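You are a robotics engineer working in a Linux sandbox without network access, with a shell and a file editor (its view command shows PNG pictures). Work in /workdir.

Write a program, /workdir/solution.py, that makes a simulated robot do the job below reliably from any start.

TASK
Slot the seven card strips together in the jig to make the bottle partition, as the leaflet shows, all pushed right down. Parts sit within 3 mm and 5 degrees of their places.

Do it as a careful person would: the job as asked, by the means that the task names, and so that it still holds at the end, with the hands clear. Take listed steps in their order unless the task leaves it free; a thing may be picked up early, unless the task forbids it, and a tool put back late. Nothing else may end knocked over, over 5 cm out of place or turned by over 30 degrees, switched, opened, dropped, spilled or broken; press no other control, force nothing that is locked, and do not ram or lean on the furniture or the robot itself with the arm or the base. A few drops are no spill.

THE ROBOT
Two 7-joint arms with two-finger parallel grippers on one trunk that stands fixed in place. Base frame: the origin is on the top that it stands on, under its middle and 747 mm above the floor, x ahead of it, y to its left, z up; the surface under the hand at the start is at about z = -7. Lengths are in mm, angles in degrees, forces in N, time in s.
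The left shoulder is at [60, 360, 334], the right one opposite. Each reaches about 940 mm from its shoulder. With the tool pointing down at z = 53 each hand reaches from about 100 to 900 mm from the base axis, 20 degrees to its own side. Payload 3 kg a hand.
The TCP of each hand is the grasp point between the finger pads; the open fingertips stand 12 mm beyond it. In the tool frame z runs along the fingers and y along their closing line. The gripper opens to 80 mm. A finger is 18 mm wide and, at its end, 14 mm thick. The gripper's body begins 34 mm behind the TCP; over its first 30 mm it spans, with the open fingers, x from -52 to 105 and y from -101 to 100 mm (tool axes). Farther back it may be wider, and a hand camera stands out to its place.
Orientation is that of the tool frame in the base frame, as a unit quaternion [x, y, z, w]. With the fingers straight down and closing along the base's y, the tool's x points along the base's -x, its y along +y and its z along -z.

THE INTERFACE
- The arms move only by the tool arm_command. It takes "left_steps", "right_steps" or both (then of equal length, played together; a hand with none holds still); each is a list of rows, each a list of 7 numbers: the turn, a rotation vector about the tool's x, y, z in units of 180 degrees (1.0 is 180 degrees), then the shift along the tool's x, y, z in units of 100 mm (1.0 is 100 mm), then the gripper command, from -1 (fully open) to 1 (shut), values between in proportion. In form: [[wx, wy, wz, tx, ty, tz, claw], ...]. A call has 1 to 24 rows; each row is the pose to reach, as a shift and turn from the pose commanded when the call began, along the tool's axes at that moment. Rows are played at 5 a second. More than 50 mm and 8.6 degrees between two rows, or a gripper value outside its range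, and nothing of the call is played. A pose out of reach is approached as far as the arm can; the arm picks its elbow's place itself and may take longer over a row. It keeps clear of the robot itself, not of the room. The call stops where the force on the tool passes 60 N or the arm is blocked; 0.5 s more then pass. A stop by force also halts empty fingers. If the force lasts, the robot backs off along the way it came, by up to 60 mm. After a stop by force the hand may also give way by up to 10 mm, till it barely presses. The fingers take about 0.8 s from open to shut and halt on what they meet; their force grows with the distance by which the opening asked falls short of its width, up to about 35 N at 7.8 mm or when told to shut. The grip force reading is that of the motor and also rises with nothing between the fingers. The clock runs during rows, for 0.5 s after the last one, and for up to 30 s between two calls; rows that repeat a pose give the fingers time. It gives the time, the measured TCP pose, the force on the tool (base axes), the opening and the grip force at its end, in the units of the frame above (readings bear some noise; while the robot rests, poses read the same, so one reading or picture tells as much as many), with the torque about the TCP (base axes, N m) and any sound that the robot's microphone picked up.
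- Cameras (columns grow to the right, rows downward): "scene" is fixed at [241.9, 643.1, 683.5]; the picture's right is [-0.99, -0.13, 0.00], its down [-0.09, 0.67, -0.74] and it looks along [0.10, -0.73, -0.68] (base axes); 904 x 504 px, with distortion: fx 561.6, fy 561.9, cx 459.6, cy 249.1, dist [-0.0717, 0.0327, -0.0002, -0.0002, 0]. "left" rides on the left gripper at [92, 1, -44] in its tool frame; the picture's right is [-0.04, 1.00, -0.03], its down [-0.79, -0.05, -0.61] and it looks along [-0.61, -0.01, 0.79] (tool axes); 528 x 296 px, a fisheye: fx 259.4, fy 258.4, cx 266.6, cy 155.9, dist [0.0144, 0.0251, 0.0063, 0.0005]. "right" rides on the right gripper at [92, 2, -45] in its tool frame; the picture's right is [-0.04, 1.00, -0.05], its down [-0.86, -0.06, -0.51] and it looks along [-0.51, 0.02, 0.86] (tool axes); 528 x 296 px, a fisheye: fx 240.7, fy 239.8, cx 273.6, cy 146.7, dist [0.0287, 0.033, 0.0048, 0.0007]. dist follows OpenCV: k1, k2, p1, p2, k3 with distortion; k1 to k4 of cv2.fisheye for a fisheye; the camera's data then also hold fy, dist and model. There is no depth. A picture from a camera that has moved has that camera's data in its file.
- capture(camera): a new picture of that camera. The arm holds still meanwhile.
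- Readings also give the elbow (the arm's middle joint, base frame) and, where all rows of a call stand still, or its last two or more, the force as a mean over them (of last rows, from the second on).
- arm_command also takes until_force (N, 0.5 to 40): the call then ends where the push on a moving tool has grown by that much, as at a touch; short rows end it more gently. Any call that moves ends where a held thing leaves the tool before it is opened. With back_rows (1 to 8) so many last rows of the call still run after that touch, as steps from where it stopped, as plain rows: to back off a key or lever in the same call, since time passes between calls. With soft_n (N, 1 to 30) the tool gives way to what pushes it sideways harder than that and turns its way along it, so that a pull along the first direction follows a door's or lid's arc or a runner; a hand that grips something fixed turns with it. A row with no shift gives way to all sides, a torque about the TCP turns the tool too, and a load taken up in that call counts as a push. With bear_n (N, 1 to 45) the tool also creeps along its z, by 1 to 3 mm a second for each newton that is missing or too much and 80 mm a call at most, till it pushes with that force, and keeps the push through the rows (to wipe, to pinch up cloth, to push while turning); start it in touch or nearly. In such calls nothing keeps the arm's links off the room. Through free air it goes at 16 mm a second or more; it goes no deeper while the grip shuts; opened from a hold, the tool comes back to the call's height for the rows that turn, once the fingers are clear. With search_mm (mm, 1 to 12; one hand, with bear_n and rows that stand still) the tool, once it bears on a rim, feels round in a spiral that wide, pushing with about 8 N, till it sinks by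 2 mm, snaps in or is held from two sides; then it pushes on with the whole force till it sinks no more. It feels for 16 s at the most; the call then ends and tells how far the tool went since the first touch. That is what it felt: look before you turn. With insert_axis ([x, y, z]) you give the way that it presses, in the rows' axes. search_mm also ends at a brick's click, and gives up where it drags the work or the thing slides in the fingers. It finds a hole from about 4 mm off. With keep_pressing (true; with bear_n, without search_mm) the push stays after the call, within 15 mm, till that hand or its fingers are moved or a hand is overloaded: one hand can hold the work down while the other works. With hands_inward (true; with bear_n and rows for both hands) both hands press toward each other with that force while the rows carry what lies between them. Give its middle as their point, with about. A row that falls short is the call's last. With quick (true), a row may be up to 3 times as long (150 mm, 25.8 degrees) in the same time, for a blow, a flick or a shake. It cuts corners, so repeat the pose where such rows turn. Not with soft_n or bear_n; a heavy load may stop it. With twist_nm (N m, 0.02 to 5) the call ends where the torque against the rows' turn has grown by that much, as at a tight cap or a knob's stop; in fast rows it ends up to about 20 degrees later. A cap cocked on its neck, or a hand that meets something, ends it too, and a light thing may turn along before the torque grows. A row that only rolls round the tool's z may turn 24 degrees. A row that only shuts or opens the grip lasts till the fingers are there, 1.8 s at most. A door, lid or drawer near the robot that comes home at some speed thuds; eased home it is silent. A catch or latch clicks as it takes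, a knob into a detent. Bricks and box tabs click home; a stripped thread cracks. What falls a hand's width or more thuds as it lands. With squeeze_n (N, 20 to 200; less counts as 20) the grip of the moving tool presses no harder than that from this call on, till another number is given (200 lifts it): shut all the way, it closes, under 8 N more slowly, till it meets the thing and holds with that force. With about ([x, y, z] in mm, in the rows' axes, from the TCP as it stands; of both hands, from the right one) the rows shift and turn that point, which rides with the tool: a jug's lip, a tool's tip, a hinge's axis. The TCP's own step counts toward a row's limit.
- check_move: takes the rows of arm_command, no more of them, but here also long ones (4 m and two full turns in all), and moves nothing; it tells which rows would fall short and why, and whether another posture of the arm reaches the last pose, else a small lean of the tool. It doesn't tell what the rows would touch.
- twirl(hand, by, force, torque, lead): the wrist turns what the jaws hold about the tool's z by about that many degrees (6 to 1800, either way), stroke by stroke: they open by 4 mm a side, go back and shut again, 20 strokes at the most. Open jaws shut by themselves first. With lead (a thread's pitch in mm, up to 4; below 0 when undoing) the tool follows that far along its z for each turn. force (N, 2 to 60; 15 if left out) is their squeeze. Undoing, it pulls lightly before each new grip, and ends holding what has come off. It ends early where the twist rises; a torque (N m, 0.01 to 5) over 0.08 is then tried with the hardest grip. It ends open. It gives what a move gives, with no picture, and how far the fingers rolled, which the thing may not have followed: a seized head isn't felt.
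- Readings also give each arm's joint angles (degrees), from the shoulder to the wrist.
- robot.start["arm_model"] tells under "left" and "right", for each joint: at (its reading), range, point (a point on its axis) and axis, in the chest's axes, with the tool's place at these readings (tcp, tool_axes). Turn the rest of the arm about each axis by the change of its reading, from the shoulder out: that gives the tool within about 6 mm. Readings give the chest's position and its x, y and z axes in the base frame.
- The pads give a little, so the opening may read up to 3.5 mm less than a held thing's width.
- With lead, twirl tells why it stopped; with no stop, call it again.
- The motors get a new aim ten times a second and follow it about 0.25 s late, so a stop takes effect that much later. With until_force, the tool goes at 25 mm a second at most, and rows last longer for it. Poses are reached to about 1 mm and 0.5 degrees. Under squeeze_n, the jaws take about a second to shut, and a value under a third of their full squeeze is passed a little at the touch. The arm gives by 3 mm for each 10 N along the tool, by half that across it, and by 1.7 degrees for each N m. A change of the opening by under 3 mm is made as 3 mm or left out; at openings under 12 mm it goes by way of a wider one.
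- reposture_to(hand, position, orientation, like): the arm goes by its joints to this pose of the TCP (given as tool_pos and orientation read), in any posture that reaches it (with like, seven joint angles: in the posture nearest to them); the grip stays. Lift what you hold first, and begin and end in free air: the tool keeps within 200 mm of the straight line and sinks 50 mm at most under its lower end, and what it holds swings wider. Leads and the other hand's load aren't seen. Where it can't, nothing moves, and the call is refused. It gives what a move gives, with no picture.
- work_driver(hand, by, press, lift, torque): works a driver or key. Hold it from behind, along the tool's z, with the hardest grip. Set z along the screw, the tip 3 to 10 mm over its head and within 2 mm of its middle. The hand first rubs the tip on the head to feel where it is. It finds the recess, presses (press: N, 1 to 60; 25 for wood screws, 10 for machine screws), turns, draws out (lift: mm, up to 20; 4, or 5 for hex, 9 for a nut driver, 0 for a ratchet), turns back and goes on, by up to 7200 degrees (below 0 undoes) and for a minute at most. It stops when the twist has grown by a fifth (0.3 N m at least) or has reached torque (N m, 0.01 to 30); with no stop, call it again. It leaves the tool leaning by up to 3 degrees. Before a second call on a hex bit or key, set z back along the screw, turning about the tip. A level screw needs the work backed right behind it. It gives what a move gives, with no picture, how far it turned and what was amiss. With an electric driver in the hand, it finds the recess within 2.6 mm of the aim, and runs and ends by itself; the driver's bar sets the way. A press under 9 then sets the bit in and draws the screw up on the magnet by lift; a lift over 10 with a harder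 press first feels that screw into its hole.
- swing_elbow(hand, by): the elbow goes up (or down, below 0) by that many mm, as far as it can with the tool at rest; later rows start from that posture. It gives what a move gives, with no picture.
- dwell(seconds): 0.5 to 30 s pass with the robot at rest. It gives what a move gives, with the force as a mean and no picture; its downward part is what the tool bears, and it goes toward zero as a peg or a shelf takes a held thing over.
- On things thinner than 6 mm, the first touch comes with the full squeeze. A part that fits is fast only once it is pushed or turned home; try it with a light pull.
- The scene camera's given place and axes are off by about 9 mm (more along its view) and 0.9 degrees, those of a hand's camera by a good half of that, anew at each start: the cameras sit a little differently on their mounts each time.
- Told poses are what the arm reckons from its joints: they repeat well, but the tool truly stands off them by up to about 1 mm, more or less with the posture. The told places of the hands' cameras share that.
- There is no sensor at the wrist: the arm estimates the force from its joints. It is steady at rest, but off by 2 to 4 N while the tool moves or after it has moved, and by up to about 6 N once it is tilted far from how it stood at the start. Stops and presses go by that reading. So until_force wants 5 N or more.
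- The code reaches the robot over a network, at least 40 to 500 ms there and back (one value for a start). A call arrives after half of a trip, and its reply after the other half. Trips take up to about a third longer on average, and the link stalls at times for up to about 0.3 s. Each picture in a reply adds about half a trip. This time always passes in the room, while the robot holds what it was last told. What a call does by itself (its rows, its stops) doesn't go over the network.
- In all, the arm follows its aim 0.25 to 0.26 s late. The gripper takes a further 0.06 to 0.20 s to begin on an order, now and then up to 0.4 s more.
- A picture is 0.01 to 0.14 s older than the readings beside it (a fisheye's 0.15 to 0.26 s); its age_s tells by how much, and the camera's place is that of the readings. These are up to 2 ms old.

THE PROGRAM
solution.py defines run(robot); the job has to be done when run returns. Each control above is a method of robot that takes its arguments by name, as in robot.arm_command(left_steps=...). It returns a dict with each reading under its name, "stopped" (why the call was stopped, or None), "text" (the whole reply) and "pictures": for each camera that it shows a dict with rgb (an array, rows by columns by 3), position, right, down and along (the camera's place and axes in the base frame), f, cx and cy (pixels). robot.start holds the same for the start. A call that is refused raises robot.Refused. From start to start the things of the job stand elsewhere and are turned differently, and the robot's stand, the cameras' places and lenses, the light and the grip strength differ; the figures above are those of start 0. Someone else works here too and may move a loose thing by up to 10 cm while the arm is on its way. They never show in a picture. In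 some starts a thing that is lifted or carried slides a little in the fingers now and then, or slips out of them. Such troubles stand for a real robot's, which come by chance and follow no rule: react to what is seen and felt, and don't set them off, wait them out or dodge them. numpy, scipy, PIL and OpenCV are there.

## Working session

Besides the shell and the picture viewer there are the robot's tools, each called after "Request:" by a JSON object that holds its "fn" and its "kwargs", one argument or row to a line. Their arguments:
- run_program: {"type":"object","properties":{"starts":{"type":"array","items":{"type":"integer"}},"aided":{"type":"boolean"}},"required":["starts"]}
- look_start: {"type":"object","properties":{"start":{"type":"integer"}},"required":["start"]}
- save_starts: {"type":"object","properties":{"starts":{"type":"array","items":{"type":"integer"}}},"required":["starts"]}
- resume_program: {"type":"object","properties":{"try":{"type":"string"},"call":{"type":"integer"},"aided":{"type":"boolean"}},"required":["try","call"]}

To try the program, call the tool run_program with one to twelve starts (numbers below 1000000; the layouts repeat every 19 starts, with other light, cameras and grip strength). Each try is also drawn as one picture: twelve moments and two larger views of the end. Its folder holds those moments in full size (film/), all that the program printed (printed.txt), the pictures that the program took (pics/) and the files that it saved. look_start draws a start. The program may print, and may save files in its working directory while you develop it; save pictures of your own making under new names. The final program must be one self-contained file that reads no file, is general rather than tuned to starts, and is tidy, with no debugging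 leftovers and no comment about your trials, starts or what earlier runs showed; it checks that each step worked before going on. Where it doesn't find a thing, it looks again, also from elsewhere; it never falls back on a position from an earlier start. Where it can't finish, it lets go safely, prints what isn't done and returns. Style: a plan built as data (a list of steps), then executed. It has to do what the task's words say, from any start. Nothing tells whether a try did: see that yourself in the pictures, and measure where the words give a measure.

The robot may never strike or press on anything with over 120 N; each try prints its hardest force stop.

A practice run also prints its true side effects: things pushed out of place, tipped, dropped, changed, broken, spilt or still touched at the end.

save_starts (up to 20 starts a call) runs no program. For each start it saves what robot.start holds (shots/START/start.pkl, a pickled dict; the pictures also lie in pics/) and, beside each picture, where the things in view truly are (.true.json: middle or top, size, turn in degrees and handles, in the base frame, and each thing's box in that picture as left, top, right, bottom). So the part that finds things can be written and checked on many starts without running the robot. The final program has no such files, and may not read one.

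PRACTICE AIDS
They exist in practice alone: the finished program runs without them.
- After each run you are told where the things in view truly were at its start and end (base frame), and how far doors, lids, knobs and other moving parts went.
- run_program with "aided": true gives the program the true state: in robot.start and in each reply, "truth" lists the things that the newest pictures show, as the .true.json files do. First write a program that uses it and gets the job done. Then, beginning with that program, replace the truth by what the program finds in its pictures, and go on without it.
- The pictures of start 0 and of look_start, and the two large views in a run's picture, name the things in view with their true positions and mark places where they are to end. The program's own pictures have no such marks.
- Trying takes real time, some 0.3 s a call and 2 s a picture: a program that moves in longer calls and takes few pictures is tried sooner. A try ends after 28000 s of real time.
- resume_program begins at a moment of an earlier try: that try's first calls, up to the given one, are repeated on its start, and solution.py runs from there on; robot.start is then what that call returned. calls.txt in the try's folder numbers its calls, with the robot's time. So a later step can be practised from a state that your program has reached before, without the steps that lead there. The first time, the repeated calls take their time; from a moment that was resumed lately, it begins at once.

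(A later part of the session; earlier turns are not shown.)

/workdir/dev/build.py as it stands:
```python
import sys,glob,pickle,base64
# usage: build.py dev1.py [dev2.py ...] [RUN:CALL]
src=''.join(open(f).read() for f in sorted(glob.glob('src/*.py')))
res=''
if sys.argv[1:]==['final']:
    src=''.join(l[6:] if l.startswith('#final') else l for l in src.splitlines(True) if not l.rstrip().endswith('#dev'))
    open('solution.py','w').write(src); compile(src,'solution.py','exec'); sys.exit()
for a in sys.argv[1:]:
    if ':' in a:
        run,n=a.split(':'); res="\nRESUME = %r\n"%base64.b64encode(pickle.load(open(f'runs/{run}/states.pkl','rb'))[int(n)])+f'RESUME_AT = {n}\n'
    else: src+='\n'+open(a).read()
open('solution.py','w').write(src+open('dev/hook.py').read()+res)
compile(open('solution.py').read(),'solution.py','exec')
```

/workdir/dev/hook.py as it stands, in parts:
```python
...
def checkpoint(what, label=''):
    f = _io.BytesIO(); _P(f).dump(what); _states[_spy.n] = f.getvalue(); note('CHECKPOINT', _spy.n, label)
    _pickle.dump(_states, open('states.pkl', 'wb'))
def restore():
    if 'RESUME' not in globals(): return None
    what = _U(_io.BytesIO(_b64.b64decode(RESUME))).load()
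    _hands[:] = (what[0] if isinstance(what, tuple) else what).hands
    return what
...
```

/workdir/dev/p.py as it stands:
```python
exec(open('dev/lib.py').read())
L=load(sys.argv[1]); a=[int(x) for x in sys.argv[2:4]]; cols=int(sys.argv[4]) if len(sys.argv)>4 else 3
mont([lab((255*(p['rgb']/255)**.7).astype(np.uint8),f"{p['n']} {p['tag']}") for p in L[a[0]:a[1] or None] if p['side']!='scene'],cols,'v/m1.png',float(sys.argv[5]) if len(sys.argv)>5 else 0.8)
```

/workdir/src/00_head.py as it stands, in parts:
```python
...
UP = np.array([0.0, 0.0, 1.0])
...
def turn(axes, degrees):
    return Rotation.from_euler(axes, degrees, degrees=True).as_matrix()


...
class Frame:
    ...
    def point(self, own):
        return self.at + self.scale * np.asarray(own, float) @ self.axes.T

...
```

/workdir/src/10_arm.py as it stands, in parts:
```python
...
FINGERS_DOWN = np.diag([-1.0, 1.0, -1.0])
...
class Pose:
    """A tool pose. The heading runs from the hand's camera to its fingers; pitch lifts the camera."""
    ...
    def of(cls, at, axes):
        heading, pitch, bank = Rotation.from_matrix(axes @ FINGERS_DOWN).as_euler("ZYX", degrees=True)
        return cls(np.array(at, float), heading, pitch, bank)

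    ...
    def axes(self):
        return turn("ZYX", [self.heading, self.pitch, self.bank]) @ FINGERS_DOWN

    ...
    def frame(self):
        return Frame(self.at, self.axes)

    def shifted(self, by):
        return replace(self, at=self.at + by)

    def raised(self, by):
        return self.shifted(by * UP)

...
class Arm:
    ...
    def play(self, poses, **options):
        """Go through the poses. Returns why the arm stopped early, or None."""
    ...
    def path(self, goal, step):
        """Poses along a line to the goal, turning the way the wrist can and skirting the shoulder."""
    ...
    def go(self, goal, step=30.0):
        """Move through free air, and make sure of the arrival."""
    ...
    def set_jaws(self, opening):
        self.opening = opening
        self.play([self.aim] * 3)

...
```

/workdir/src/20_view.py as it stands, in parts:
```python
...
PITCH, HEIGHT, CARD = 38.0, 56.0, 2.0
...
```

View /workdir/v/m1.png

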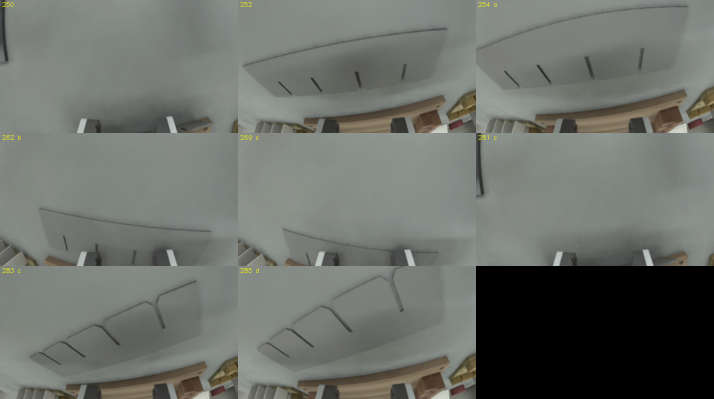

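```bash
cd /workdir && cat > dev/x8h.py <<'EOF'
def setup(robot):
    global hand,J,ex,ey,R,foot,job,b
    job,b=restore(); hand=job.busy_hand; J=hand.jig; s=J.scale
    ex=J.axes[:,0]; ey=J.axes[:,1]; R=HEIGHT*s
    foot=b.frame.point([-9.0,0,12])+ex*R-0.3*UP
def way(t): return ex*np.cos(np.radians(t))-UP*np.sin(np.radians(t))
def pose(t,r,pitch,yaw,bank=0,side=-1,drop=0):
    A=J.axes@turn('y',pitch)@turn('z',yaw)@turn('x',bank)@FINGERS_DOWN
    return Pose.of(foot+ey*side*36-r*way(t)-A@[-9,side*36,12-drop],A)
def bear(P,t,n=7):
    r=hand.play(P,bear_n=n,insert_axis=list(map(float,hand.aim.axes.T@way(t)))); print(r or '',t,'%.0f'%-(hand.force@way(t)),end=',')
p0=12; D=11
def shot(tag): _spy.tag=str(tag); _spy.capture(camera=hand.side)
EOF
cat > dev/x8.py <<'EOF'
def run(robot):
    setup(robot); dz=-1.0
    hand.opening=45; hand.go(pose(0,R+25,p0,0).raised(6),10); hand.go(pose(0.5,R+25,p0,0),3); hand.play(hand.path(pose(0.5,R+0.5,p0,0),3)+[pose(0.5,R+1.5,p0,4),pose(0,R+1,p0,4).raised(dz)])
    bear([pose(0,R-0.5,p0,4).raised(dz)]*4,0)
    bear([pose(k,R-1,p0,4,-8.7*k/13) for k in (1,3,5,7,9,11,13)],6)
    bear([pose(13,R-1,p0,k,-8.7) for k in (2.5,1,0)]+[pose(13,R-1,p0,-k,-8.7,1,D) for k in (0,1,2.5,5)],13)
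    checkpoint((job,b),'over'); t0=13
    for t in (24,38,52):
        bear([pose(k,R-1,np.interp(k,[30,52],[p0,22]),np.interp(k,[13,20],[-5,-12]),np.interp(k,[13,24],[-8.7,0]),1,D) for k in np.linspace(t0,t,6)[1:]],(t+t0)/2,6); t0=t
    checkpoint((job,b),'52')
    hand.play([pose(52,R+k,22,-12,0,1,D) for k in (0,1,1.5,2,2.5)])
    for k in np.linspace(0,1,12):
        hand.play([pose(52,R+2.5,22-37*k,-12,0,1,D).shifted(-ex*3*k)]); shot('%.0f %s'%(22-37*k,hand.force))
EOF
python3 dev/build.py dev/x8h.py dev/x8.py 034_start17:239
```

```text
(no output)
```

Request:
{"fn": "resume_program", "kwargs": {
  "try": "034_start17",
  "call": 239
}}

```text
start 17: the program ran to its end; ended at 401 s after 35 calls; force stops 0; side effects: part short was dropped, not set down; picture: runs/051_start17/film.png
truly, at the start (base frame, mm): 
truly, at the end (base frame, mm): 
 0 7, 6 9, 13 5, 18.5 8, 31.0 7, 45.0 6,real 36 cpu 0
```

```bash
cd /workdir && grep CHECK runs/$(ls runs | tail -1)/trace.txt; python3 dev/p.py $(ls runs | tail -1) 0 0 3 0.7
```

```text
   # CHECKPOINT 245 over
   # CHECKPOINT 248 52
```

View /workdir/v/m1.png

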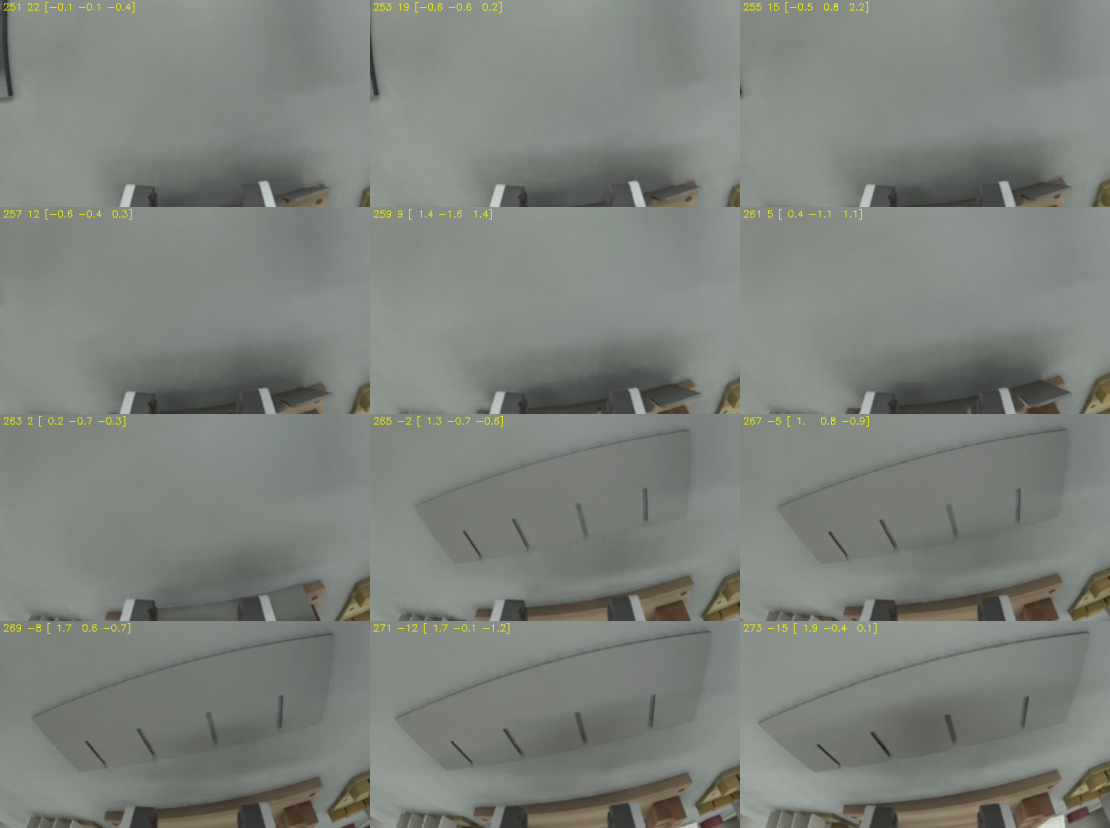

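```bash
cd /workdir && cat > dev/x8.py <<'EOF'
AO,BO,BI=(-28.5,0),(28.5,13.6),(15,7.6)
def pose(t,r,pitch,yaw,bank,y,drop):
    A=J.axes@turn('YZX',[pitch,yaw,bank])@FINGERS_DOWN
    return Pose.of(foot+ey*(18+y)-(R+r)*way(t)-A@[-9,y,12-drop],A)
def between(a,b,n): return [pose(*v) for v in np.linspace(a,b,n+1)[1:]]
def run(robot):
    setup(robot)
    for i in range(4):
        hand.opening=30; hand.go(pose(0,20,16,0,0,*AO).raised(6),10); hand.go(pose(0.5,20,16,0,0,*AO),3)
        hand.play(hand.path(pose(0.5,1,16,0,0,*AO),3)+[pose(0.5,2,16,4,0,*AO),pose(-1,1.5,16,4,0,*AO)])
        bear([pose(-1,0,16,4,0,*AO)]*4,0)
        bear(between((0,-.5,16,4,0,*AO),(16,-.5,16,4,-13.5,*AO),8),8)
        bear(between((16,-.5,16,4,-13.5,*AO),(16,-.5,16,0,-13.5,*AO),3)+between((16,-.5,16,0,-13.5,*BO),(16,-.5,16,-4,-13.5,*BO),3),16)
        bear(between((16,-.5,16,-4,-13.5,*BO),(22,-.5,16,-4,-24,*BO),5)+between((22,-.5,16,-4,-24,*BO),(22,-.5,16,0,-24,*BO),2)+between((22,-.5,16,0,-24,*BI),(22,-.5,16,6,-24,*BI),2),20)
        shot('in')
        bear(between((22,-.5,16,6,-24,*BI),(32,-.5,16,55,-24,*BI),14),27,6); shot('swung')
        hand.play(between((32,0.5,16,55,-24,*BI),(55,0.5,-10,90,0,*BI),18)); print(hand.force,end=''); shot('55')
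        hand.play(between((55,0.5,-10,90,0,*BI),(72,0,0,90,0,15,19),10)); print(hand.force,end='')
        hand.set_jaws(0); print(hand.gap,hand.force); shot('shut')
        hand.set_jaws(30)
        hand.play(between((90,0,0,90,0,0,21),(72,0,0,90,0,-15,19),6)+between((72,0,0,90,0,-15,19),(20,3,0,90,0,15,14),6)+between((20,3,0,90,0,15,14),(16,15,0,90,0,15,14),6))
        hand.go(hand.aim.raised(20))
EOF
python3 dev/build.py dev/x8h.py dev/x8.py 034_start17:239
```

```text
(no output)
```

Request:
{"fn": "resume_program", "kwargs": {
  "try": "034_start17",
  "call": 239
}}

```text
start 17: the program ran to its end; ended at 509 s after 73 calls; force stops 0; side effects: part short was dropped, not set down; picture: runs/052_start17/film.png
truly, at the start (base frame, mm): 
truly, at the end (base frame, mm): 
 0 7, 8 10, 16 8, 20 3, 27 4,[-0.5  0.1 -1. ][ 0.1  1.5 -0.2]1.9 [-2.5  0.6  3.9]
 0 8, 8 10, 16 6, 20 1, 27 -1,[ 0.4  0.6 -0.9][-1.4 -1.  -1.8]0.0 [-0.9 -1.  -2. ]
 0 6, 8 11, 16 7, 20 6, 27 3,[ 0.8 -0.5 -0.5][ 1.6 -0.6 -0.1]1.9 [ 0.5 -0.4  0. ]
 0 8, 8 9, 16 8, 20 4, 27 3,[0.2 0.5 0.2][ 0.  -0.3 -0.3]1.9 [-1.5 -1.5  0.3]
real 124 cpu 0
```

```bash
cd /workdir && python3 dev/p.py $(ls runs | tail -1) 0 0 4 0.5
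```

```text
(no output)
```

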